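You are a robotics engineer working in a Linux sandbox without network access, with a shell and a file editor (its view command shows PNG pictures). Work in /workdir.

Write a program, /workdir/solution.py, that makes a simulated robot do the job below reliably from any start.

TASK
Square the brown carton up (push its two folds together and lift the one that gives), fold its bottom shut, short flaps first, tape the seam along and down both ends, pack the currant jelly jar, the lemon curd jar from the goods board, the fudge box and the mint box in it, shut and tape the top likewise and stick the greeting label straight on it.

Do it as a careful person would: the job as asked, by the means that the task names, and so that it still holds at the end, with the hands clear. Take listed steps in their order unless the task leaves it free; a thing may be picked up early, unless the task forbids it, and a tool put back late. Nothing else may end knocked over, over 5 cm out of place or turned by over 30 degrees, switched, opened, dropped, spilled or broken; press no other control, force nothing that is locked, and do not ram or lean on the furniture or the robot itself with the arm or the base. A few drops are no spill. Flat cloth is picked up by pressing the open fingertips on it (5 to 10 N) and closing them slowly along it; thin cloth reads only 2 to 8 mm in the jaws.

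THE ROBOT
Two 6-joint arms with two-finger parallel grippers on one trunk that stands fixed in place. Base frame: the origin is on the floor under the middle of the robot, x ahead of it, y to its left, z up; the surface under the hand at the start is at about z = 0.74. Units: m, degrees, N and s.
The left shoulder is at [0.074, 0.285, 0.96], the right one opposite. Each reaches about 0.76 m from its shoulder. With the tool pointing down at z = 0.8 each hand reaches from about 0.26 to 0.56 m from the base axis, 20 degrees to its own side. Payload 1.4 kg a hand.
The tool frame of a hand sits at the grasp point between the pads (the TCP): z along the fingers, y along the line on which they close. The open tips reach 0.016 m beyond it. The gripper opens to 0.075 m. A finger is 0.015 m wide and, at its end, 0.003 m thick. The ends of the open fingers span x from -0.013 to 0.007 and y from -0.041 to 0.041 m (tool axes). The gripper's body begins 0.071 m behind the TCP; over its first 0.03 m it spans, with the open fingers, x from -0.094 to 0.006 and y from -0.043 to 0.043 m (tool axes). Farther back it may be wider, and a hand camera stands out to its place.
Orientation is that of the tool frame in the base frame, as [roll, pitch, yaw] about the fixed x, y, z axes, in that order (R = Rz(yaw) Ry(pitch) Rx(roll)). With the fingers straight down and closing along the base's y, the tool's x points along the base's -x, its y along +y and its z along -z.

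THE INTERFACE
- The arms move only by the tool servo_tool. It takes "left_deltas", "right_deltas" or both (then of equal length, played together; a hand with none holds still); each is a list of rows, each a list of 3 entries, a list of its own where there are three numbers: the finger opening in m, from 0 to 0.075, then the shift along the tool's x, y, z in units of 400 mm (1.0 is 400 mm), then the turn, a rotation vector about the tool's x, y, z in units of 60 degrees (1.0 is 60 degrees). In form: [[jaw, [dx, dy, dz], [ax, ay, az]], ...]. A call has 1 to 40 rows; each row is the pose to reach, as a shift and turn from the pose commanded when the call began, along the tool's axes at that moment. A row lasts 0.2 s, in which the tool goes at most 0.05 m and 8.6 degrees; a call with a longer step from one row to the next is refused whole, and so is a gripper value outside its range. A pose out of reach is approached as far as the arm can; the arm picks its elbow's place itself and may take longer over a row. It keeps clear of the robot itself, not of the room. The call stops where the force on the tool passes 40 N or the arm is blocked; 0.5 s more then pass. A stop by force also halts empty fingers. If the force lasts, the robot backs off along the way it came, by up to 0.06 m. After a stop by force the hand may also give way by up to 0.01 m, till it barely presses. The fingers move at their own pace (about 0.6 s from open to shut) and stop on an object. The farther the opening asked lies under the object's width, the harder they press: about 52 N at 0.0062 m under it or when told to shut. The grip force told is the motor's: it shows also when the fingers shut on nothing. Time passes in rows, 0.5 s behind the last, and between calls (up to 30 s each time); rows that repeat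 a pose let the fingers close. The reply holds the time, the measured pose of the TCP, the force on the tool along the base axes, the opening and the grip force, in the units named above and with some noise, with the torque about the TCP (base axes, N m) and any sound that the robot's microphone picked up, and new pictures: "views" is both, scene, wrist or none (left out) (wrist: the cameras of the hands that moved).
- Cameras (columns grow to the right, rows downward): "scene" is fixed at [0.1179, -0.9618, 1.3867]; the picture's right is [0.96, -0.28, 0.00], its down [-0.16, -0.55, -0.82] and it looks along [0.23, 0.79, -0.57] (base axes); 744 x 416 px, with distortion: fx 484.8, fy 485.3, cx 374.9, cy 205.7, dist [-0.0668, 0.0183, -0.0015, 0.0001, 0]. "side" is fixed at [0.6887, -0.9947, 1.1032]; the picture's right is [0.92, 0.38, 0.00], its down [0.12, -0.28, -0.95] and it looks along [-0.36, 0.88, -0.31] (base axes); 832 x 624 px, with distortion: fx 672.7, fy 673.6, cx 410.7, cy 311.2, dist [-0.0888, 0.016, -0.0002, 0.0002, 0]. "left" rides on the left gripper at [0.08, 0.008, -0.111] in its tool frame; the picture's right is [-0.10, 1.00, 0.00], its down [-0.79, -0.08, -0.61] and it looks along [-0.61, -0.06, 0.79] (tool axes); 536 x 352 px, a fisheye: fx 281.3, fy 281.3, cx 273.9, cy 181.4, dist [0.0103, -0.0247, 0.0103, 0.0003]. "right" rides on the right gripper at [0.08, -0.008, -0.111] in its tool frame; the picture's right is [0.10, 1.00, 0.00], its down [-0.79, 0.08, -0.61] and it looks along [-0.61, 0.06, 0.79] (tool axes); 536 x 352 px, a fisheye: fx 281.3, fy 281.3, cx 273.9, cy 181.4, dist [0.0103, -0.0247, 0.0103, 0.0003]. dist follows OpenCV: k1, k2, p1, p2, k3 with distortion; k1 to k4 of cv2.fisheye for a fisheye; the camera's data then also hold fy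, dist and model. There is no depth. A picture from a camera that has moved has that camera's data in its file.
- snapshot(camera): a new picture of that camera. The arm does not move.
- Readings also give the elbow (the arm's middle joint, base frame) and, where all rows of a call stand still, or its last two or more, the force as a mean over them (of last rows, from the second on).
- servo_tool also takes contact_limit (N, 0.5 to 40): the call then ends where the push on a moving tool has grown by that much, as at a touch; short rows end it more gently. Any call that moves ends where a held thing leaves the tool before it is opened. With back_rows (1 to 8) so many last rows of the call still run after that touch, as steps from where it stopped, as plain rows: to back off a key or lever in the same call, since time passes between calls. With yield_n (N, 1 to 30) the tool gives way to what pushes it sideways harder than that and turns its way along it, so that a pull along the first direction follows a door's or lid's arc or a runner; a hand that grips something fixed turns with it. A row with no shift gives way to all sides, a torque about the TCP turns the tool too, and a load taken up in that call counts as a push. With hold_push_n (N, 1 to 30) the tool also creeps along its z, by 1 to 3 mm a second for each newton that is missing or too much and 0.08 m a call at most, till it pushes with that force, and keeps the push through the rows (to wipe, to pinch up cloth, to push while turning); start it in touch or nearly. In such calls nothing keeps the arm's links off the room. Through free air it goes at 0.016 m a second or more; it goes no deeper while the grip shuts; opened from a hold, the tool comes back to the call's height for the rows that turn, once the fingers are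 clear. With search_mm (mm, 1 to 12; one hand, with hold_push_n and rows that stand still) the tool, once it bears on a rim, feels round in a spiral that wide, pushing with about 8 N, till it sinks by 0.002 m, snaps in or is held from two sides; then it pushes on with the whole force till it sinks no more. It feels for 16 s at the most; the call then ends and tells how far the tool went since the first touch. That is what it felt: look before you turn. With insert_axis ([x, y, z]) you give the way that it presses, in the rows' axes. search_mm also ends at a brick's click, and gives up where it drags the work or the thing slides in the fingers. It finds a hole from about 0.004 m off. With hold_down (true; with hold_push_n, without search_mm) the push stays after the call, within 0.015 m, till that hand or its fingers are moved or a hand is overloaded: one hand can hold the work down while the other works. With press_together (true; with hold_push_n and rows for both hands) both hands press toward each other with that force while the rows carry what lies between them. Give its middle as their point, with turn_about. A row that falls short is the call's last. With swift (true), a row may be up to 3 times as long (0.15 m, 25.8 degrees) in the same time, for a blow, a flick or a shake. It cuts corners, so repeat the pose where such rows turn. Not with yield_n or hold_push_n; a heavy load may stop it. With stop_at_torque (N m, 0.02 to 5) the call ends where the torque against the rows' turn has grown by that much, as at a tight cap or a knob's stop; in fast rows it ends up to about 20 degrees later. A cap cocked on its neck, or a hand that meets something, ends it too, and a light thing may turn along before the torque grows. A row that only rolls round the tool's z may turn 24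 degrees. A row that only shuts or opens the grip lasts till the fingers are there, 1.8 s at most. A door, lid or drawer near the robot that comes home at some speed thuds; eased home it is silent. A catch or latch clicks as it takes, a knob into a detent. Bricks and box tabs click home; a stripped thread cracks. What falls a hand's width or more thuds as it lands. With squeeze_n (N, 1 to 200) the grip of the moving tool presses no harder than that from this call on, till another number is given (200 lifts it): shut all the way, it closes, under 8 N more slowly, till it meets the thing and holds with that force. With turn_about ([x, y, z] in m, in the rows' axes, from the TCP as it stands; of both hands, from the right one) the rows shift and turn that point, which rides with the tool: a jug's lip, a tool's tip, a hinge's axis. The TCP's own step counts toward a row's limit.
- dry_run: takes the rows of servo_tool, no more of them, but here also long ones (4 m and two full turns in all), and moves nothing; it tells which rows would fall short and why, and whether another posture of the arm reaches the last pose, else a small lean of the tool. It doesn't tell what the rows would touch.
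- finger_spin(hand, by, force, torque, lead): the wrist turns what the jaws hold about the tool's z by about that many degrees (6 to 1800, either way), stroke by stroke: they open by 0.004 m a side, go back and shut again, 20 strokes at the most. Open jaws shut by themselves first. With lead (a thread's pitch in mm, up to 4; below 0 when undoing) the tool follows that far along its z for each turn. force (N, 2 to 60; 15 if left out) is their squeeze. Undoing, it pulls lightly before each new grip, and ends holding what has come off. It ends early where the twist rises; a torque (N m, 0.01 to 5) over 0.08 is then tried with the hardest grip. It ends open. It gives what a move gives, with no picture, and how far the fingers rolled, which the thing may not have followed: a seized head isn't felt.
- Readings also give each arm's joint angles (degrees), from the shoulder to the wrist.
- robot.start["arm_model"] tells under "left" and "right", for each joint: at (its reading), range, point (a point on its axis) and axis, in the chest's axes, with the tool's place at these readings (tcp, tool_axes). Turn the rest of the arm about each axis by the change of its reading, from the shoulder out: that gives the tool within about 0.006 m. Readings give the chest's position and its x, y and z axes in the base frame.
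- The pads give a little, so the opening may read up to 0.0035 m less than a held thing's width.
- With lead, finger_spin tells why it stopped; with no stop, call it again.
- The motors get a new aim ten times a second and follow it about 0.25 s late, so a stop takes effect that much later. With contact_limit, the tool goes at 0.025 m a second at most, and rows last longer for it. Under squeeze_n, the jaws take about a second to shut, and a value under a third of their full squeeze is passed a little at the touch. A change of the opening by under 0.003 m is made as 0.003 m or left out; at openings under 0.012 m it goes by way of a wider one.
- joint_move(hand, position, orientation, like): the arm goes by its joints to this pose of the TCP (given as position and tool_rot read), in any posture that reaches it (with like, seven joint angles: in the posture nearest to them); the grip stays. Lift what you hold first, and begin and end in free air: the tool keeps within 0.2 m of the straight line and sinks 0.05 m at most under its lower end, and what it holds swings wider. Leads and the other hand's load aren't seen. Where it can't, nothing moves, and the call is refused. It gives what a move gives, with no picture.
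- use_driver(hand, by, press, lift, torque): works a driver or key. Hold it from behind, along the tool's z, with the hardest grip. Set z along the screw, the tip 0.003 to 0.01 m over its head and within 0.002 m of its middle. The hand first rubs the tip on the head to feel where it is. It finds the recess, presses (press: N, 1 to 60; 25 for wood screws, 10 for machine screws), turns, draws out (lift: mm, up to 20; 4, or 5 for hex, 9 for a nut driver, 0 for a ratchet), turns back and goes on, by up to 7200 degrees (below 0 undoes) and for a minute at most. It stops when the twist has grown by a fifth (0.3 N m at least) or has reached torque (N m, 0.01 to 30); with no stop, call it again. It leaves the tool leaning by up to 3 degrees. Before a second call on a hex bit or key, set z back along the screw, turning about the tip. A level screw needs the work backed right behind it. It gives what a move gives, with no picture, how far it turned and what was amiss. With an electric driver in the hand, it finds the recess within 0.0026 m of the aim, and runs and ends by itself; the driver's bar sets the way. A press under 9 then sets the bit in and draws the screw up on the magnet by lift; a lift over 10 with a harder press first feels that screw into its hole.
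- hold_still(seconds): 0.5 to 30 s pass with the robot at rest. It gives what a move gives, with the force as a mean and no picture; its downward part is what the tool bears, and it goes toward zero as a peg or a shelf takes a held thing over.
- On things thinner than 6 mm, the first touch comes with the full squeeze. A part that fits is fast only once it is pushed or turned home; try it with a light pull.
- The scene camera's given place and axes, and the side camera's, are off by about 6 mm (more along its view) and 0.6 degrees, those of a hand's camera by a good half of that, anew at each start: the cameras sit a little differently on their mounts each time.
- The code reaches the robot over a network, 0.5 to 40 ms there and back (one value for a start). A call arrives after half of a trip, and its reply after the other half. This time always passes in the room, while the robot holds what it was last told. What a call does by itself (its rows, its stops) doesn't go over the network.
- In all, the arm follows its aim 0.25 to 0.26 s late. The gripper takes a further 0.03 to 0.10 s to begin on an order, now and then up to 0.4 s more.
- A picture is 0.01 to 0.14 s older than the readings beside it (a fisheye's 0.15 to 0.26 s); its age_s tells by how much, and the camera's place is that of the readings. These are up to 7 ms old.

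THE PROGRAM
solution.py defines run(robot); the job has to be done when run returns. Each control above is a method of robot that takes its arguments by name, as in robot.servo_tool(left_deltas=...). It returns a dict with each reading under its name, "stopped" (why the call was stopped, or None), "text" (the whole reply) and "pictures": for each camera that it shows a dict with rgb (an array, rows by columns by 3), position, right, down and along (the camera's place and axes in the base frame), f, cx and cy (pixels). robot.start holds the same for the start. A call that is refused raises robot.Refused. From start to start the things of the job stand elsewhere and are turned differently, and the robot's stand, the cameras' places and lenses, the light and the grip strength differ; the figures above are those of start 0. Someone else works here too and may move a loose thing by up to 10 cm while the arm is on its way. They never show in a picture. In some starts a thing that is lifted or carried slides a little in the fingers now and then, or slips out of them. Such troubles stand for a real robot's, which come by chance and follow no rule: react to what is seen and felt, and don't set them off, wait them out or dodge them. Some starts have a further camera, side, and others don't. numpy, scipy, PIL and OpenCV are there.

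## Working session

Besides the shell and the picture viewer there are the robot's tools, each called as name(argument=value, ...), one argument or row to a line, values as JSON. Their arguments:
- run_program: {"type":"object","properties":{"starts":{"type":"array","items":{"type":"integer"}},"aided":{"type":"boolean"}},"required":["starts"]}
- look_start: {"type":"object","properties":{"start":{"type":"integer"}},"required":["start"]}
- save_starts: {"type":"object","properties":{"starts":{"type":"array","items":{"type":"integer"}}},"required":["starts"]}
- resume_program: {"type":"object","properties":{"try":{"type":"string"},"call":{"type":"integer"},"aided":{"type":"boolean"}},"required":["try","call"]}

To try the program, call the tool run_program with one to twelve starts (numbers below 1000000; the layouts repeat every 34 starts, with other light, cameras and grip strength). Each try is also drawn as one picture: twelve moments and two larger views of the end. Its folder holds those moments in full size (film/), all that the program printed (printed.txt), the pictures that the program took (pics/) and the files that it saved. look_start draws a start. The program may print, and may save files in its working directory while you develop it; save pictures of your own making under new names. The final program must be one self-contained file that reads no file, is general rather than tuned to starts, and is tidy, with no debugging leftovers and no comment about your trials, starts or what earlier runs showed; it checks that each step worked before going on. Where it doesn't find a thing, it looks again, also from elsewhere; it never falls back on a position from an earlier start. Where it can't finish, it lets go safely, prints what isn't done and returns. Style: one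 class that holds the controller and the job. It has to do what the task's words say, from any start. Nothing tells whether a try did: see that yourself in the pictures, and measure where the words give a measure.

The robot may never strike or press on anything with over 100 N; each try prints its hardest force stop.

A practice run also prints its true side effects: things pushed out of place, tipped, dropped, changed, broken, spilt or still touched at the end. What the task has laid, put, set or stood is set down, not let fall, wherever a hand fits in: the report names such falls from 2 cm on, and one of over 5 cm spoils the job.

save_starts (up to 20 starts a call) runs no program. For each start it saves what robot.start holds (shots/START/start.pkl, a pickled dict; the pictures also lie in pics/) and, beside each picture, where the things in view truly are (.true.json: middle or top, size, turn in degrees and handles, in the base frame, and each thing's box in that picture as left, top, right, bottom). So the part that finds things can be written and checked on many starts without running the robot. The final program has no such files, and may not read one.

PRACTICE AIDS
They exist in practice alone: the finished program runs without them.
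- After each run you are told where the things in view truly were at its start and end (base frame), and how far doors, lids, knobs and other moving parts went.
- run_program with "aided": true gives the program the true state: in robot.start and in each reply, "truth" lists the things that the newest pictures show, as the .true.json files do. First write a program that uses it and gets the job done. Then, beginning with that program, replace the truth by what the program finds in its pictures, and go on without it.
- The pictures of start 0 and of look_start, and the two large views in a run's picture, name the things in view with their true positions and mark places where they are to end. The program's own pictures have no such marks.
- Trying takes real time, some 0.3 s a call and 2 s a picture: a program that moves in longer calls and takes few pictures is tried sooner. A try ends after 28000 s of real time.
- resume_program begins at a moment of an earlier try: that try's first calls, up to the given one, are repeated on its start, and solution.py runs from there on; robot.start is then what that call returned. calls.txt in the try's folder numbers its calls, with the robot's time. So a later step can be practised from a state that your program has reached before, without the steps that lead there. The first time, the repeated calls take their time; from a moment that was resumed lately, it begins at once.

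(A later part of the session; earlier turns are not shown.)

View /workdir/tmp/o.png

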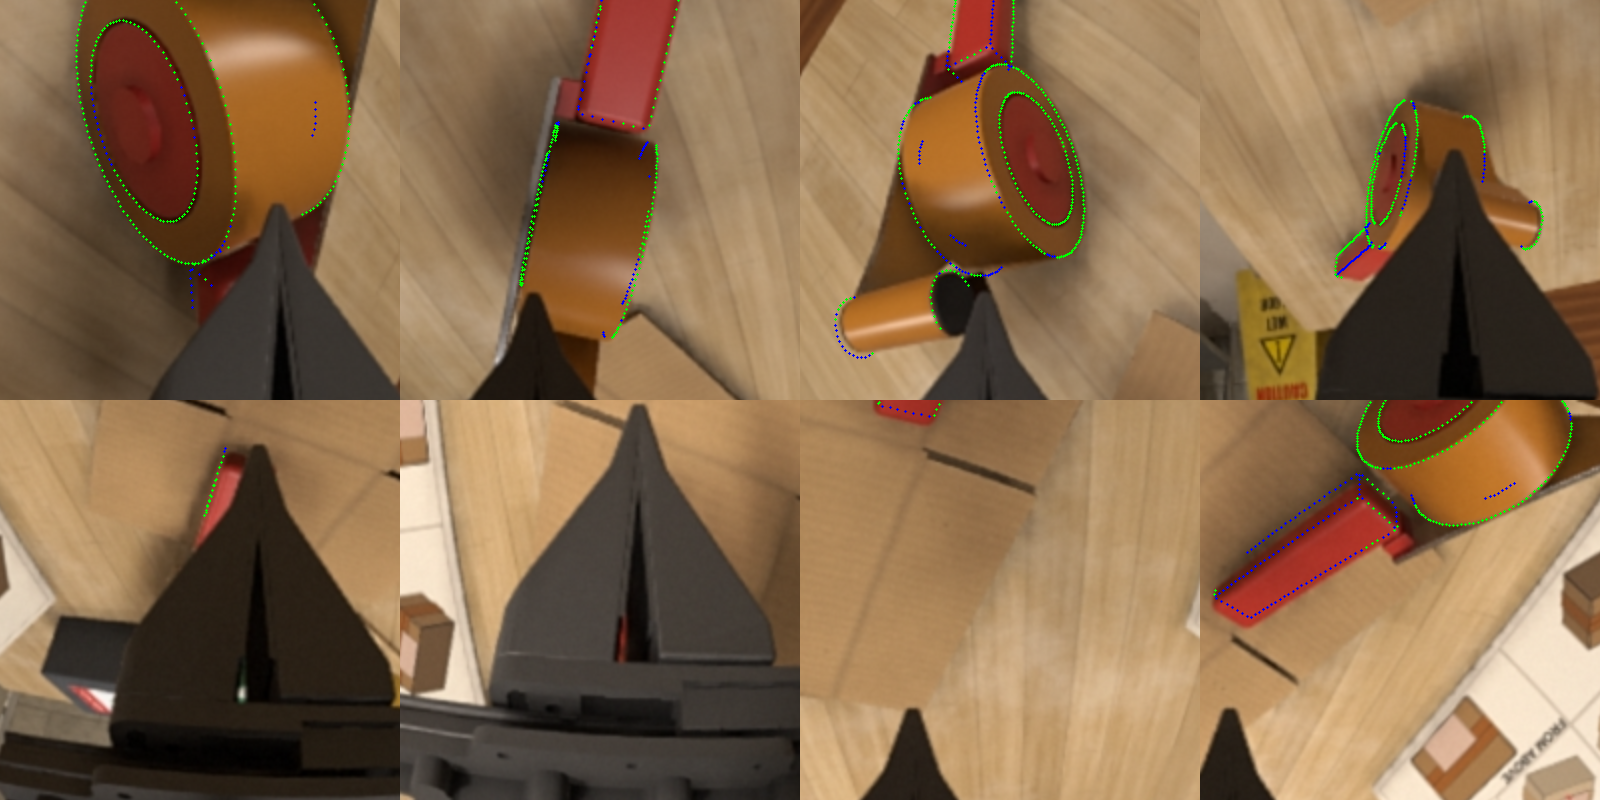

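```bash
cd /workdir; wc -l src/*.py; cat src/76_*.py
```

```text
   281 src/00_head.py
   230 src/10_kin.py
   194 src/20_move.py
    87 src/30_cam.py
   155 src/40_cal.py
   145 src/50_fit.py
   173 src/55_scene.py
   114 src/60_see.py
   153 src/70_square.py
   142 src/72_carry.py
   154 src/74_fold.py
   345 src/76_tape.py
    89 src/78_turn.py
   114 src/80_pack.py
    71 src/82_label.py
    92 src/90_run.py
     3 src/99_tail.py
  2542 total

    # ------------------------------------------------------------------ taping

    @staticmethod
    def gun_grips(taping):
        """Tool poses in the gun's frame, the best first: those for taping, or all that reach it where it lies."""
        others = [(35, 0), (25, 0), (45, 0), (12, 180), (15, 0), (25, 180), (0, 180), (5, 0), (-15, 180)]
        pitch, roll = np.transpose([(12, 180), (5, 180), (19, 180)] if taping else others)
        return pose([-0.087, -0.024, 0.029], attitude(0, pitch, roll))

    def plan_gun(self, frames, taping):
        """The right hand's best grip on the gun at some frames; at the first it may lean, and the gun turns with it."""
        grips = self.gun_grips(taping)
        rank, lean = options(range(len(grips)), [0] if taping else [0, -14, 14, -28, 28])
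        grips = grips[rank.astype(int)]
        leaning = pose(grips[:, :3, 3], spin(0, lean) @ grips[:, :3, :3])
        tools = np.stack([frames[0] @ leaning] + [frame @ grips for frame in frames[1:]], 1)
        tools = np.concatenate([tools, backed(tools, 0.06)], 1)
        best, worth = self.choose("right", tools, 0.001 * rank + 0.002 * np.abs(lean), 0.012, jaw=0.05, skip=FINGERTIPS,
                                  ignore=["tape gun"], other=False)
        return SimpleNamespace(hand="right", grip=leaning[best], held=grips[best], worth=worth)

    def gun_places(self, turns, step):
        """Places near the gun's own, turned so far from the arm's reach, and how well each keeps out of the way."""
        home = (self.at["tape gun"] if self.gun_home is None else self.gun_home)[1, 3]
        x, y, turn = options(np.arange(max(self.edge + 0.1, 0.32), 0.53, step),
                             home + np.arange(-0.1, 0.07, step), turns)
        frames = pose(np.c_[x, y, 0 * x + TABLE], spin(2, turn + np.degrees(np.arctan2(y + 0.3, x - 0.06))))
        points = place(frames, GUN_BALLS[:, :3])
        cartons = [block(frame, [0.22, 0.16, 0.3]) for frame in (self.at["carton"], self.work_places("top")[0][0])]
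        room = np.min([self.room(points, ("tape gun",)) - 0.05]
                      + [self.distance(points, box).min(-1) - 0.14 for box in cartons], 0)
        return frames, np.minimum(room, 0) - 0.1 * np.abs(y - home)

    def parking_place(self):
        """A place near the gun's own where it can be taken in the grip for taping."""
        frames, merit = self.gun_places(np.arange(65, 116, 10), 0.02)
        here, there = (self.solve("right", at @ self.gun_grips(False))[1]
                       for at in (self.at["tape gun"], frames[:, None]))
        taping = self.solve("right", frames[:, None] @ self.gun_grips(True))[1]
        ease = np.minimum(np.minimum(here, there).max(1), taping.max(1))
        return frames[np.argmax(np.minimum(ease, 15) * 0.005 + merit)]

    def plan_tipping(self, tilts):
        """A grip from above on a fallen gun's handle, and a free place to set it down at one of some tilts."""
        places, merit = self.gun_places(np.arange(0, 360, 20), 0.04)
        tilted = pose(matrix=spin(0, np.array(tilts)))
        rims = place(tilted, self.outline(self.parts("tape gun"))[0])
        tilted[:, 2, 3] = -rims[..., 2].min(1)
        frames = (places[:, None] @ tilted).reshape(-1, 4, 4)
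        cost = (0.0005 * (80 - np.abs(tilts)) - merit[:, None]).ravel()
        handle, plans, lean = place(self.gun_rest(), [-0.097, -0.025, 0.029]), [], np.array([0, -12, 12, -24, 24])
        for pitch, roll in lattice([35, 22, 48, 10, -3, -15, -30], [0, 180]):
            held, grips = (pose(handle, spin(0, by) @ attitude(0, pitch, roll)) for by in (0, lean))
            if self.fitting(held, self.parts("tape gun")[:1], 0.05) < 0.004:
                continue
            choices = (self.at["tape gun"] @ grips, 0.001 * np.abs(lean)), (frames @ held, cost)
            take, put = (self.choose("right", np.stack([backed(tools, 0.06), tools], 1), costs, 0.012, jaw=0.05,
                                     skip=FINGERTIPS, ignore=["tape gun"], other=False) for tools, costs in choices)
            plans.append(SimpleNamespace(hand="right", grip=grips[take[0]], held=held, frame=frames[put[0]],
                                         worth=min(take[1], put[1]) - 0.3 * cost[put[0]]))
        return max(plans, key=lambda plan: plan.worth)

    def tip_gun(self, tilts):
        """Set the gun down so tilted about its length that it tips on to its next side."""
        plan, rest = self.reach_for("tape gun", lambda: self.plan_tipping(tilts), 0.05, 0.06), self.gun_rest()
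        tool = self.at["tape gun"] @ plan.grip
        if self.grasp("right", tool, 0.022 if abs(rest[2, 2]) > 0.5 else 0.031, 200, 0.06):
            self.take("tape gun", "right", inverse(plan.held), GUN_MASS,
                      np.c_[place(rest, GUN_BALLS[:, :3]), GUN_BALLS[:, 3]], place(rest, GUN_CENTRE))
            self.lift("right", tool, 0.05)
            self.put_down("right", plan.frame, 0.05)
            self.shapes["tape gun"] = SHAPES["tape gun"]
            self.note("tape gun", self.grounded("tape gun", plan.frame @ rest))
        self.locate("tape gun", "right")

    def right_gun(self):
        """See to it that the gun lies on its proper side."""
        for attempt in range(4):
            side, up = self.gun_rest()[1:3, 2]
            if up > 0.5:
                return
            self.tip_gun([-72, -78] if up < -0.5 else side * np.array([50, 60, 70]))
        raise RuntimeError("the tape gun cannot be laid on its side")

    def take_gun(self, taping, also=()):
        """Pick the tape gun up by its handle, in a grip that serves at other frames too."""
        for attempt in range(3):
            self.right_gun()
            plan = self.reach_for("tape gun", lambda: self.plan_gun([self.at["tape gun"], *also], taping), 0.05, 0.06)
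            tool = self.at["tape gun"] @ plan.grip
            if self.grasp("right", tool, 0.022, 200, 0.06):
                self.gun_home = self.at["tape gun"] if self.gun_home is None else self.gun_home
                self.hold_gun(inverse(plan.held))
                self.roller = ROLLER - 0.003 * EX
                if taping:
                    self.mark_gun()
                return self.lift("right", tool, 0.14 if taping else 0.04)
        raise RuntimeError("the tape gun cannot be gripped")

    def hold_gun(self, in_hand):
        self.take("tape gun", "right", in_hand, GUN_MASS, GUN_BALLS, GUN_CENTRE)

    def sight_gun(self):
        """A picture from the hand that holds the gun, and the frame in which the gun is taken to be."""
        view = self.snap("right")
        return view, view.frame @ inverse(self.mount["right"]) @ self.load["right"].frame

    def mark_gun(self):
        """Note the tape roll's edges as the hand sees them while the gun still lies flat."""
        view, frame = self.sight_gun()
        radius, angle = options(np.arange(0.03, 0.06, 0.0004), np.arange(90, 271, 3))
        axes = spin(2, angle)
        points = radius[:, None] * axes[..., 0] + 0.054 * UP
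        seen, across = self.sighted(view, place(frame, points), axes[..., 1] @ frame[:3, :3].T, [])
        strong = self.support(view, place(frame, points[None, seen]), across)[0] > 0.7
        self.gun_marks = points[seen][strong], across[strong]

    def gauge_gun(self):
        """See from those edges how far the gun has slid and turned between the fingers."""
        (view, frame), (points, across), in_hand = self.sight_gun(), self.gun_marks, self.load["right"].frame
        slide, aside, turn = options(0.0007 * np.arange(-4, 16), 0.0005 * np.arange(-2, 3), np.arange(-12, 13))
        pivot = inverse(in_hand)[:3, 3]
        moves = pose(pivot + np.c_[slide, aside, 0 * slide], spin(1, turn)) @ pose(-pivot)
        fits = self.support(view, place(frame @ moves, points), across).mean(1)
        if fits.max() > SURE:
            self.hold_gun(in_hand @ moves[np.argmax(fits - 0.01 * np.abs(turn) - 10 * np.abs(slide))])
        self.bearing["right"] = place(self.load["right"].frame, self.roller)

    def over(self, hand, tool, height):
        """The pose straight over another that is as near to a height as the arm allows."""
        heights = np.linspace(height, 0.03, 6)
        tools = pose(tool[:3, 3] + np.outer(heights, UP), tool[:3, :3])
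        return tools[self.choose(hand, tools[:, None], -0.1 * heights, 0.01, other=False)[0]]

    def lift(self, hand, tool, height):
        self.line(**{hand: [shifted(tool, 0.02 * UP), self.over(hand, tool, height)]}, speed=0.07)

    def put_down(self, hand, frame, jaw, back=0.06):
        """Set what a hand bears straight down at a frame and let go of it."""
        load = self.load[hand]
        tool = frame @ inverse(load.frame)
        self.make_way(hand, tool)
        self.go(hand, self.over(hand, tool, np.clip((self.aimed(hand) - tool)[2, 3], 0.03, 0.14)), speed=0.15)
        self.line(**{hand: shifted(tool, 0.03 * UP)}, speed=0.08)
        self.settle(hand, within=0.004, tries=1)
        self.line(**{hand: shifted(tool, 0.002 * UP)}, speed=0.025)
        self.load[hand] = None
        self.line(**{hand: tool}, hold=2, push={hand: -UP})
        self.leave(hand, jaw, backed(tool, back))
        self.note(load.name, frame)

    def move_gun(self, frame):
        self.take_gun(False, [frame])
        self.put_down("right", frame, 0.05)

    def rolling_gun(self, seam, stops):
        """Tool poses that have the roller's axis at places (along, up) of the seam's frame, the gun leaning onward."""
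        along, up, lean = np.transpose(stops)
        rollers = pose(np.stack([along, 0 * along, up], -1), spin(1, lean) @ aim(EY, -UP))
        return seam @ rollers @ pose(-self.roller) @ inverse(self.load["right"].frame)

    def plan_shutting(self, seam, other):
        """Where the left hand's open fingertips press both long flaps down, out of the gun's way."""
        along, pitch, turn = options([0.07, 0.078, 0.086], np.arange(35, 56, 3), [-15, 0, 15])
        tools = seam @ tip_at(np.outer(along, EX), attitude(180 + turn, pitch))
        cost = 0.1 * along + 0.0003 * pitch + 0.0002 * np.abs(turn)
        best, worth = self.choose("left", np.stack([shifted(tools, 0.08 * UP), tools], 1), cost, 0.01, jaw=OPEN,
                                  ignore=("carton",) + self.packed, other=other)
        return SimpleNamespace(tool=tools[best], worth=worth)

    def plan_steadying(self, seam, stops):
        """Where a left fingertip, leaning enough to grip, holds the carton down: as near the seam as the gun allows."""
        along, across, yaw, roll = options(np.arange(0.03, 0.091, 0.015), np.arange(-0.056, 0, 0.012),
                                           np.arange(90, 161, 5), [90, -90])
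        tools = seam @ tip_at(np.c_[along, across, 0 * along], attitude(yaw, 49, roll))
        balls = self.arm_balls("left", self.solve("left", tools)[0], 0, FINGERTIPS)
        gun_arm = self.solve("right", self.rolling_gun(seam, stops))[0]
        gap = np.min([self.apart("left", *balls, q) for q in gun_arm], 0)
        aside = shifted(tools, np.outer(-0.058 - across, seam[:3, 1]) + 0.02 * UP)
        cost = 0.04 * along - 0.3 * across - np.minimum(gap, 0.018) - 2 * np.minimum(gap, 0.006)
        best, worth = self.choose("left", np.stack([aside, tools], 1), cost, 0.012, jaw=0, skip=FINGERTIPS,
                                  ignore=("carton",) + self.packed, other=False)
        return SimpleNamespace(tool=tools[best], aside=aside[best], worth=min(worth, gap[best]))

    def steady(self, plan):
        """Hold the carton down with the left fingertip."""
        for attempt in range(3):
            self.line(left=shifted(plan.tool, 0.012 * UP), speed=0.08)
            self.line(left=plan.tool, speed=0.025)
            if self.lean(left=-STEADYING * UP):
                return
        raise RuntimeError("the left hand cannot hold the carton down")

    def unsteady(self, plan):
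        self.lean(left=0 * UP)
        self.line(left=[shifted(plan.tool, 0.015 * UP), plan.aside])

    def roll(self, seam, stops, speed=0.025, hold=0):
        """Move the gun through stops; says what was heard."""
        heard = len(self.sounds)
        if not self.line(right=self.rolling_gun(seam, stops), speed=speed, hold=hold):
            raise RuntimeError("the tape gun was stopped")
        return self.sounds[heard:]

    def poise(self, seam, stop):
        """Make sure where the roller is, and bring it exactly to a stop nearby in free air."""
        self.gauge_gun()
        self.roll(seam, [stop], 0.04)
        self.settle("right", within=0.003)

    def hover(self, seam, stop):
        self.go("right", self.rolling_gun(seam, [stop])[0])
        self.poise(seam, stop)

    def bear(self, seam, onward=0, down=0):
        """Press the roller on the carton while the left hand holds against it; with no force given, ease off."""
        force, weight = onward * seam[:3, 0], self.push["left"][2] * UP
        if not self.lean(left=weight - 0.85 * force * weight.any(), right=force - down * UP, rows=5):
            raise RuntimeError("the hands were stopped at the carton")
        if (onward or down) and np.linalg.norm(self.miss("right")) > 0.016:
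            self.bear(seam)
            raise RuntimeError("the carton gives way under the roller")

    def stamp(self, seam, stop, onward, down):
        """Set the roller on the carton and press ever harder until the tape is heard to take; says whether it did."""
        heard = len(self.sounds)
        self.roll(seam, [stop], 0.02)
        for force in (4, 5.5, 7):
            self.bear(seam, force * onward, force * down)
            if "rip" in self.sounds[heard:]:
                return True
        self.bear(seam)
        return False

    def tape_along(self, seam, start, stops):
        """Set the roller on the seam, feel its height there and roll it through stops; says what was heard rolling."""
        if not self.stamp(seam, (start, ROLLER_RADIUS, FIRST_LEAN), 0, 1):
            raise RuntimeError("the tape does not take on the seam")
        self.bear(seam, 0.8, 7)
        self.roller = self.roller + np.clip(self.miss("right")[2], -0.006, 0.006) * EX
        self.bearing["right"] = place(self.load["right"].frame, self.roller)
        heard = self.roll(seam, stops, hold=1)
        self.bear(seam)
        return heard

    def tape_wall(self, seam, onward, lean, depths):
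        """Press the tape on an end wall depth by depth: the seam's frame as felt, and the stretches laid."""
        stretches = 0
        for k, depth in enumerate(depths):
            if k:
                self.bear(seam)
            stops = [(-onward * END_WALL, depth + more * onward, lean) for more in (0, 0.004)]
            if any(self.stamp(seam, stop, onward, 0) for stop in stops):
                stretches += 1
                felt = self.miss("right") @ seam[:3, 0] - 0.002 * onward
                seam = shifted(seam, np.clip(felt, -0.005, 0.005) * seam[:3, 0])
        return seam, stretches

    def tack(self, end):
        """Press the long flaps flat and fix them with a short strip, since tape takes only on a shut carton."""
        seam, r = self.seam(end), ROLLER_RADIUS
        stop = (-0.003, r, FIRST_LEAN)
        hold = self.plan_shutting(seam, self.solve("right", self.rolling_gun(seam, [stop]))[0][0]).tool
        self.go("left", shifted(hold, 0.08 * UP), OPEN)
        self.settle("left")
        self.line(left=shifted(hold, 0.02 * UP), speed=0.04, push={"left": -5 * UP})
        self.jaw["left"] = 0.026
        went = self.line(left=shifted(hold, 0.002 * UP), speed=0.02, hold=3, push={"left": -HOLDING * UP})
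        if not went or abs(self.miss("left")[2]) > 0.026:
            raise RuntimeError("the flaps do not go down")
        self.bends.update({(end, side): 90.0 for side in HINGE})
        self.note("carton", self.at["carton"])
        self.hover(seam, (-0.084, r + 0.022, FIRST_LEAN))
        heard = self.tape_along(seam, -0.084, [stop])
        self.roll(seam, [(-0.02, r + 0.03, FIRST_LEAN), (-0.1, r + 0.09, FIRST_LEAN)], 0.1)
        self.line(left=shifted(hold, 0.012 * UP), speed=0.02, push={"left": 0 * UP})
        self.line(left=shifted(hold, 0.06 * UP))
        if heard.count("rip") < 2:
            raise RuntimeError(f"the tape does not take on the {end}")
        self.tacked += (end,)

    def lay_tape(self, end):
        """Run the gun up one end wall, along the seam and down the other, and cut."""
        seam, r, wall, first, last = self.seam(end), ROLLER_RADIUS, END_WALL, FIRST_LEAN, LAST_LEAN
        (high, _, deep), heard = TAIL, len(self.sounds)
        at_first = self.plan_steadying(seam, [(-wall, deep, first), (-wall, high, first)])
        at_last = self.plan_steadying(seam, [(wall + 0.012, high, last), (wall, deep, last), (wall, deep, 34)])
        self.hover(seam, (-wall - 0.022, deep, first))
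        self.go("left", at_first.aside, 0)
        self.steady(at_first)
        seam, rising = self.tape_wall(seam, 1, first, TAIL[::-1])
        self.bear(seam)
        self.unsteady(at_first)
        self.go("left", at_last.aside)
        corner = [(-wall - 0.006, high, first), (-wall - 0.002, r + 0.004, first), (-wall + 0.01, r + 0.012, first)]
        self.roll(seam, corner, 0.04)
        self.poise(seam, (-SEAM_END, r + 0.012, first))
        self.tape_along(seam, -SEAM_END, [(-0.02, r, first + 5), (0.04, r, 35), (SEAM_END, r, last - 4)])
        self.roll(seam, [(SEAM_END + 0.005, r + 0.005, last), (wall + 0.012, r, last)], 0.04)
        self.steady(at_last)
        self.poise(seam, (wall + 0.012, high, last))
        seam, sinking = self.tape_wall(seam, -1, last, TAIL)
        laid = self.sounds[heard:]
        for lean in (40, 34, 28, 22):
            if ("snap" in self.roll(seam, [(wall + 0.0003 * (42 - lean), deep, lean)], 0.02, 1)
                    or np.linalg.norm(self.miss("right")) > 0.012):
                break
        self.bear(seam)
        self.unsteady(at_last)
        self.roll(seam, [(wall + 0.025, deep, 35), (wall + 0.025, 0.04, 35)], 0.06)
        if min(rising, sinking) < 2 or "snap" in laid[laid.index("rip"):]:
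            raise RuntimeError(f"the tape on the {end} is not whole")
        self.strips += (end,)
        if min(rising, sinking) < len(TAIL) and self.strips.count(end) < 2:
            raise RuntimeError(f"the tape on the {end} is short")
        self.taped += (end,)

    def tape(self, end):
        """Shut an end's folded flaps and tape them."""
        if end in self.taped:
            return
        if end not in self.tacked:
            self.fold(end)
        self.bring(end, 0.03, taping=True)
        self.rest("left")
        if self.gun_home is None or self.plan_gun([self.at["tape gun"]], True).worth < 0.002:
            self.move_gun(self.parking_place())
        self.take_gun(True)
        if end not in self.tacked:
            self.tack(end)
        self.lay_tape(end)
        self.rest("left")
        self.gauge_gun()
        self.put_down("right", self.at["tape gun"], 0.05)
        self.inspect(self.at["carton"])

    def return_gun(self):
        """Put the tape gun back where it lay."""
        for attempt in range(3):
            self.move_gun(self.gun_home)
            off = inverse(self.gun_home) @ self.locate("tape gun", "right")
            if np.linalg.norm(off[:2, 3]) < 0.02 and abs(heading(off[:3, 0])) < 12:
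                return
        raise RuntimeError("the tape gun does not come to lie in its place")
```

```bash
cd /workdir; cat src/00_*.py
```

```text
"""Erect, tape, pack, seal and label a carton with a two-armed robot.

All planning is done in true base coordinates. The joint readings carry constant offsets, which are
measured from overlapping pictures at the outset and are taken out of every reading and command.
"""
import itertools
import re
from types import SimpleNamespace

import cv2
import numpy as np
from scipy import sparse
from scipy.linalg import block_diag
from scipy.spatial.distance import cdist
from scipy.spatial.transform import Rotation

HANDS = ("left", "right")
SIDE = {"left": -1.0, "right": 1.0}
MATE = {"left": "right", "right": "left"}
TABLE = 0.74
EX, EY, UP = np.eye(3)
DOWN = np.diag([-1.0, 1.0, -1.0])

# The arm: link lengths (m), the forearm's crook, the TCP seen from the wrist's centre, joint ranges.
UPPER_ARM, FOREARM, WRIST, CROOK = 0.264, 0.2522, 0.074, np.radians(13.76)
SHOULDER_OUT, SHOULDER_Z = 0.02, 0.96
WRIST_TO_TCP = np.array([0.044, 0.0, 0.1662])
JOINT_RANGE = np.radians([[-148, 173], [-88, 118], [2, 175], [-88, 88], [2, 178], [-118, 118]])
WORKING_RANGE = np.radians([[-110, 120], [-88, 118], [30, 175], [-88, 88], [12, 168], [-118, 118]])
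JOINT_STIFFNESS = np.array([80.0, 80.0, 80.0, 10.0, 10.0, 10.0])
JOINT_FLEX = np.radians([0.0, 0.04, 0.04, 0.45, 0.9, 0.0])
JOINT_PLAY = np.radians([0.13, 0.04, 0.02, 0.02, 0.04, 0.03])
JOINT_LAG = np.radians([0.17, 0.45, 0.43, 0.33, 0.3, 0.3])
GREATEST_LEAD, LEAD_PER_NEWTON = 0.038, 0.004
TIP, FINGERTIPS = 0.015, 14
ARM_DOUBT = np.r_[np.radians([1.5, 0.6, 0.6, 3, 3, 4]), [0.01] * 3, [0.015] * 3, [0.003, 0.003, 0.006], [0.005] * 3]
FIXED_DOUBT = np.array([0.008, 0.008, 0.015] + [0.012] * 3)
VIEW_DOUBT = np.array([0.0007] * 3 + [0.002] * 3)
OPEN = 0.075

REST = {"left": (-25, 5, 100, 55, 90, 0), "right": (-35, 5, 100, 55, 90, 0)}

# Postures (degrees) high over the table whose pictures overlap and tell the joints' offsets apart.
SURVEY = {
    "left": [(46, 22, 110, 69, 131, 6), (32, 29, 80, 73, 113, -91), (31, 22, 94, 48, 81, -92),
             (40, 10, 133, -16, 111, -95), (26, -20, 97, 74, 123, -64), (-33, 22, 116, 76, 45, -11),
             (21, 31, 87, 71, 85, 96), (37, -22, 110, 66, 57, 71), (13, 5, 138, -10, 71, 94)],
    "right": [(-35, 13, 128, 6, 47, 68), (-11, 33, 94, 68, 46, 89), (-15, 33, 82, 70, 101, 87),
              (-21, 25, 107, 76, 50, -22), (58, -32, 107, 76, 89, 91), (-19, -24, 103, 73, 120, -70),
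              (-2, 12, 134, -11, 133, -76), (21, 7, 126, 12, 131, -91), (16, 33, 75, 70, 115, -84)],
}


def unit(v):
    v = np.asarray(v, float)
    return v / np.linalg.norm(v, axis=-1, keepdims=True)


def rotation(vector):
    return Rotation.from_rotvec(np.asarray(vector, float)).as_matrix()


def rotvec(matrix):
    return Rotation.from_matrix(matrix).as_rotvec()


def spin(axis, degrees):
    """Rotation about coordinate axis 0, 1 or 2; degrees may be an array."""
    a = np.radians(degrees)
    out = np.zeros(np.shape(a) + (3, 3))
    i, j = (axis + 1) % 3, (axis + 2) % 3
    out[..., axis, axis] = 1
    out[..., i, i] = out[..., j, j] = np.cos(a)
    out[..., j, i] = np.sin(a)
    out[..., i, j] = -np.sin(a)
    return out


def pose(position=(0, 0, 0), matrix=np.eye(3)):
    position, matrix = np.asarray(position, float), np.asarray(matrix, float)
    out = np.zeros(np.broadcast_shapes(position.shape[:-1], matrix.shape[:-2]) + (4, 4))
    out[..., :3, :3], out[..., :3, 3], out[..., 3, 3] = matrix, position, 1
    return out


def inverse(frame):
    return np.linalg.inv(frame)


def place(frame, points):
    """Points given in a frame, or in each of several frames, in the parent frame."""
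    points = np.asarray(points, float)
    shift = frame[..., :3, 3] if points.ndim == 1 else frame[..., None, :3, 3]
    return points @ np.swapaxes(frame[..., :3, :3], -1, -2) + shift


def shifted(frame, by):
    out = np.array(frame)
    out[..., :3, 3] += by
    return out


def backed(tool, by):
    """Tool poses drawn back along their fingers."""
    return shifted(tool, -by * tool[..., :3, 2])


def blend(a, b, t):
    turn = rotation(rotvec(b[:3, :3] @ a[:3, :3].T) * t)
    return pose(a[:3, 3] + (b[:3, 3] - a[:3, 3]) * t, turn @ a[:3, :3])


def aim(z, x):
    """Tool axes with the fingers along z and the flat side as near to x as that allows."""
    z = unit(z)
    y = unit(np.cross(z, x))
    return np.stack([np.cross(y, z), y, np.broadcast_to(z, y.shape)], -1)


def attitude(yaw=0.0, pitch=0.0, roll=0.0, lean=0.0):
    """Tool axes: fingers down, pitched toward the heading yaw, leaned sideways, rolled about themselves."""
    return spin(2, yaw) @ spin(1, -np.asarray(pitch)) @ spin(0, lean) @ DOWN @ spin(2, roll)


def tip_at(point, axes):
    """Tool pose that has the fingertips at a point."""
    return pose(np.asarray(point, float) - TIP * axes[..., 2], axes)


def heading(v):
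    return np.degrees(np.arctan2(v[1], v[0]))


def wrap(degrees, period=360.0):
    return (degrees + period / 2) % period - period / 2


def options(*values):
    """All combinations of some values, one array for each."""
    return np.array(np.meshgrid(*values, indexing="ij"), float).reshape(len(values), -1)


def lattice(*values):
    return options(*values).T


def block(frame, size, rounding=0.0, seamless=()):
    """A box about a frame, its upright edges rounded; at its seamless ends (1, -1 along z) no edge shows."""
    return SimpleNamespace(frame=frame, half=np.asarray(size, float) / 2, rounding=rounding, seamless=seamless)


def brick(centre, size):
    return block(pose(centre), size)


def disc(centre, diameter, height):
    return block(pose(centre), [diameter, diameter, height], diameter / 2)


STANCES = attitude(*options(np.arange(-180, 180, 15), np.arange(5, 66, 10), np.arange(-180, 180, 30)))

# A colour has a hue where its tones, less those of the table's wood, give over 1 with these weights.
HUES = {"red": (3.3, 0, 0), "yellow": (0, -2.5, 0), "green": (-2.5, -1.5, 0), "blue": (-0.8, 1.6, 0),
        "white": (0, 1.5, 3)}
JAR = [disc([0, 0, 0.035], 0.0515, 0.0705), disc([0, 0, 0.071], 0.044, 0.002)]
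BOX = [brick([0, 0, 0.021], [0.05, 0.07, 0.042]), brick([0, 0, 0.0418], [0.042, 0.034, 0.0006])]
BOARD = 0.008
ROLLER, ROLLER_RADIUS = np.array([0.1055, -0.06, 0.029]), 0.013
GUN_MASS, GUN_CENTRE = 0.46, (-0.01, -0.015, 0.029)
GUN_BALLS = np.array([(0.028 * np.cos(a), 0.028 * np.sin(a), 0.029, 0.03) for a in np.radians(np.arange(0, 360, 60))]
                     + [(0.065, -0.035, 0.029, 0.03), (0.1055, -0.06, 0.042, 0.015), (0.1055, -0.06, 0.016, 0.015)]
                     + [(x, -0.025, 0.029, 0.02) for x in (-0.12, -0.15, -0.175)])

# Each thing's parts about the middle of its foot, points of a telling hue, and the turn that leaves it alike.
SHAPES = {
    "tape gun": ([disc([0, 0, 0.029], 0.108, 0.048), disc([0, 0, 0.029], 0.074, 0.051),
                  disc(ROLLER, 0.026, 0.052), brick([-0.124, -0.025, 0.029], [0.127, 0.021, 0.031])],
                 [("red", (0.022, 0, 0.055)), ("red", (-0.022, 0, 0.055)), ("red", (-0.125, -0.025, 0.04))], 360),
    "label": ([brick([0, 0, 0.0745], [0.114, 0.076, 0.001])],
              [("red", (0.047, 0.031, 0.075)), ("white", (0.028, 0, 0.075)), ("white", (-0.032, 0, 0.075))], 180),
    "fudge box": (BOX, [("green", (0, 0.026, 0.04)), ("green", (0, -0.026, 0.04))], 180),
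    "mint box": (BOX, [("blue", (0, 0.026, 0.04)), ("blue", (0, -0.026, 0.04))], 180),
    "currant jelly jar": (JAR, [("red", (0, 0, 0.02))], 0),
    "lemon curd jar": (JAR, [("yellow", (0, 0, 0.025))], 0),
    "goods board": ([brick([0, 0, BOARD / 2], [0.18, 0.18, BOARD])], [], 90),
}
GOODS = ("currant jelly jar", "lemon curd jar", "fudge box", "mint box")

# A jar's own frame when it lies with its lid toward y, and the other shapes that the goods may show after a fall.
LYING = pose([0, -0.036, 0.026], spin(0, -90))
LYING_JAR = [block(LYING @ pose([0, 0, 0.038]), [0.0515, 0.001, 0.068], seamless=(1, -1)),
             block(LYING @ pose([0, 0, 0.015], DOWN), [0.048, 0.048, 0.028], 0.024),
             block(LYING @ pose([0, 0, 0.065], DOWN), [0.0515, 0.0515, 0.012], 0.0257),
             block(LYING @ pose([0, 0, 0.065]), [0.0515, 0.0515, 0.012], 0.0257)]
LYING_PLAN = [brick([0, 0, 0.03], [0.0515, 0.072, 0.001])]
TIPPED = {name: [(LYING_JAR, [(hue, (0, -0.026, 0.04))], 180)] for name, hue in zip(GOODS[:2], ("red", "yellow"))}
TIPPED.update({name: [([brick([0, 0, z / 2], [x, y, z])], [(hue, (k * x, k * y, z)) for k in (0.4, -0.4)], 180)
                      for x, y, z in ((0.05, 0.042, 0.07), (0.042, 0.07, 0.05))]
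               for name, hue in zip(GOODS[2:], ("green", "blue"))})

# The gun's own frame when it has fallen on its other side, or on its edge with the roller down or up.
GUN_RESTS = [pose([0, 0, 0.058], spin(0, 180)), pose([0, 0.029, 0.058], spin(0, 90) @ spin(2, 7)),
             pose([0, -0.029, 0.054], spin(0, -90) @ spin(2, -21))]
HANDLE_PLAN = [brick([-0.145, 0, 0.028], [0.08, 0.031, 0.001])]
TIPPED["tape gun"] = [([block(rest @ part.frame @ pose(matrix=way), 2 * part.half, part.rounding)
                        for part in SHAPES["tape gun"][0] for way in [np.eye(3)] + [DOWN] * (part.rounding > 0)],
                       [("red", place(rest, (x, -0.025, 0.029)) + 0.01 * UP) for x in (-0.13, -0.17)], 360)
                      for rest in GUN_RESTS]

# The hand just fits into the carton, upright and with its camera outside. For each of the goods: the hand's place in
# the carton's frame, its camera's heading, its lean, and how far off the middle it holds the thing.
SLOTS = dict(zip(GOODS, [(-0.071, 0.001, 177, 0, 0), (-0.01, 0.041, 107, 0, 0),
                         (0.076, -0.027, 0, -17, 0.015), (0.068, 0.023, 0, 14, 0.006)]))

# The carton's frame: x along the seam toward the right wall, y toward the front wall, z toward the top.
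LENGTH, WIDTH, CARD, FLAP = 0.21, 0.15, 0.0035, 0.076
HINGE = {"left": 0.047, "right": 0.047, "front": 0.0515, "back": 0.0515}
OPPOSITE = {"left": "right", "right": "left", "front": "back", "back": "front"}
ENDS = {"bottom": -1, "top": 1}

# The walls' shear from square (degrees), and how far an open and a shut end lie from the carton's middle.
FLAT, SPRUNG, RELAXED = 88.0, 15.0, 7.0
RIM, SHUT = 0.127, 0.0528

# A short flap is bent gripped up to this angle, and a bent flap is held for so many seconds.
GRIPPED, SETTING_TIME = 55, 15

# How well a shape's edges must fit a picture's.
LIKELY, SURE = 0.33, 0.45

# Taping: the left hand's forces, the roller's places along the seam, the gun's leans, and the depths down each end.
HOLDING, STEADYING = 7.0, 12.0
SEAM_END, END_WALL, FIRST_LEAN, LAST_LEAN = 0.095, LENGTH / 2 + CARD + ROLLER_RADIUS, 15, 50
TAIL = (-0.013, -0.031, -0.048)

# Where, with either end up, and at what heading of the seam both arms reach the carton best and keep apart.
WORK_PLACE, WORK_HEADING = {"bottom": (0.43, -0.145), "top": (0.445, -0.195)}, {"bottom": 138, "top": 131}


class CartonPacker:
    """The controller and the job."""

    def __init__(self, robot):
        self.robot = robot
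        self.reply = robot.start
        self.base = {h: np.array([0.06, -0.3 * SIDE[h], 0.0]) for h in HANDS}
        self.offset = {h: np.zeros(6) for h in HANDS}
        self.stand = {h: np.eye(4) for h in HANDS}
        self.load = {h: None for h in HANDS}
        self.sense = {h: np.zeros(6) for h in HANDS}
        self.push = {h: np.zeros(3) for h in HANDS}
        self.bearing = {h: TIP * UP for h in HANDS}
        self.sent = {h: self.read_pose(h) for h in HANDS}
        self.goal = {h: self.joints(h) for h in HANDS}
        self.trim = {h: np.zeros(6) for h in HANDS}
        self.jaw = {h: OPEN for h in HANDS}
        self.greatest_lead = GREATEST_LEAD
        self.sounds = []
        self.mount = {}
        self.fixed = {}
        self.wood = {}
        self.at = {}
        self.shapes = dict(SHAPES)
        self.packed = ()
        self.tacked = ()
        self.strips = ()
        self.taped = ()
        self.fallen = None
        self.gun_home = None
        self.gun_marks = None
        self.roller = ROLLER
        self.shear = FLAT
        self.bends = {key: 0.0 for key in itertools.product(ENDS, HINGE)}
        self.obstacles = {
            "table": block(pose([0.6, 0, TABLE - 0.1]), [0.9, 2.0, 0.2]),
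            "plate": block(pose([0.04, 0, 0.851]), [0.264, 1.0, 0.076]),
            "left shoulder": block(pose(self.base["left"] + 0.92 * UP), [0.15, 0.15, 0.16], 0.075),
            "right shoulder": block(pose(self.base["right"] + 0.92 * UP), [0.15, 0.15, 0.16], 0.075),
            "mast": block(pose([0.0, 0, 1.3]), [0.07, 0.07, 0.9], 0.035),
        }
```

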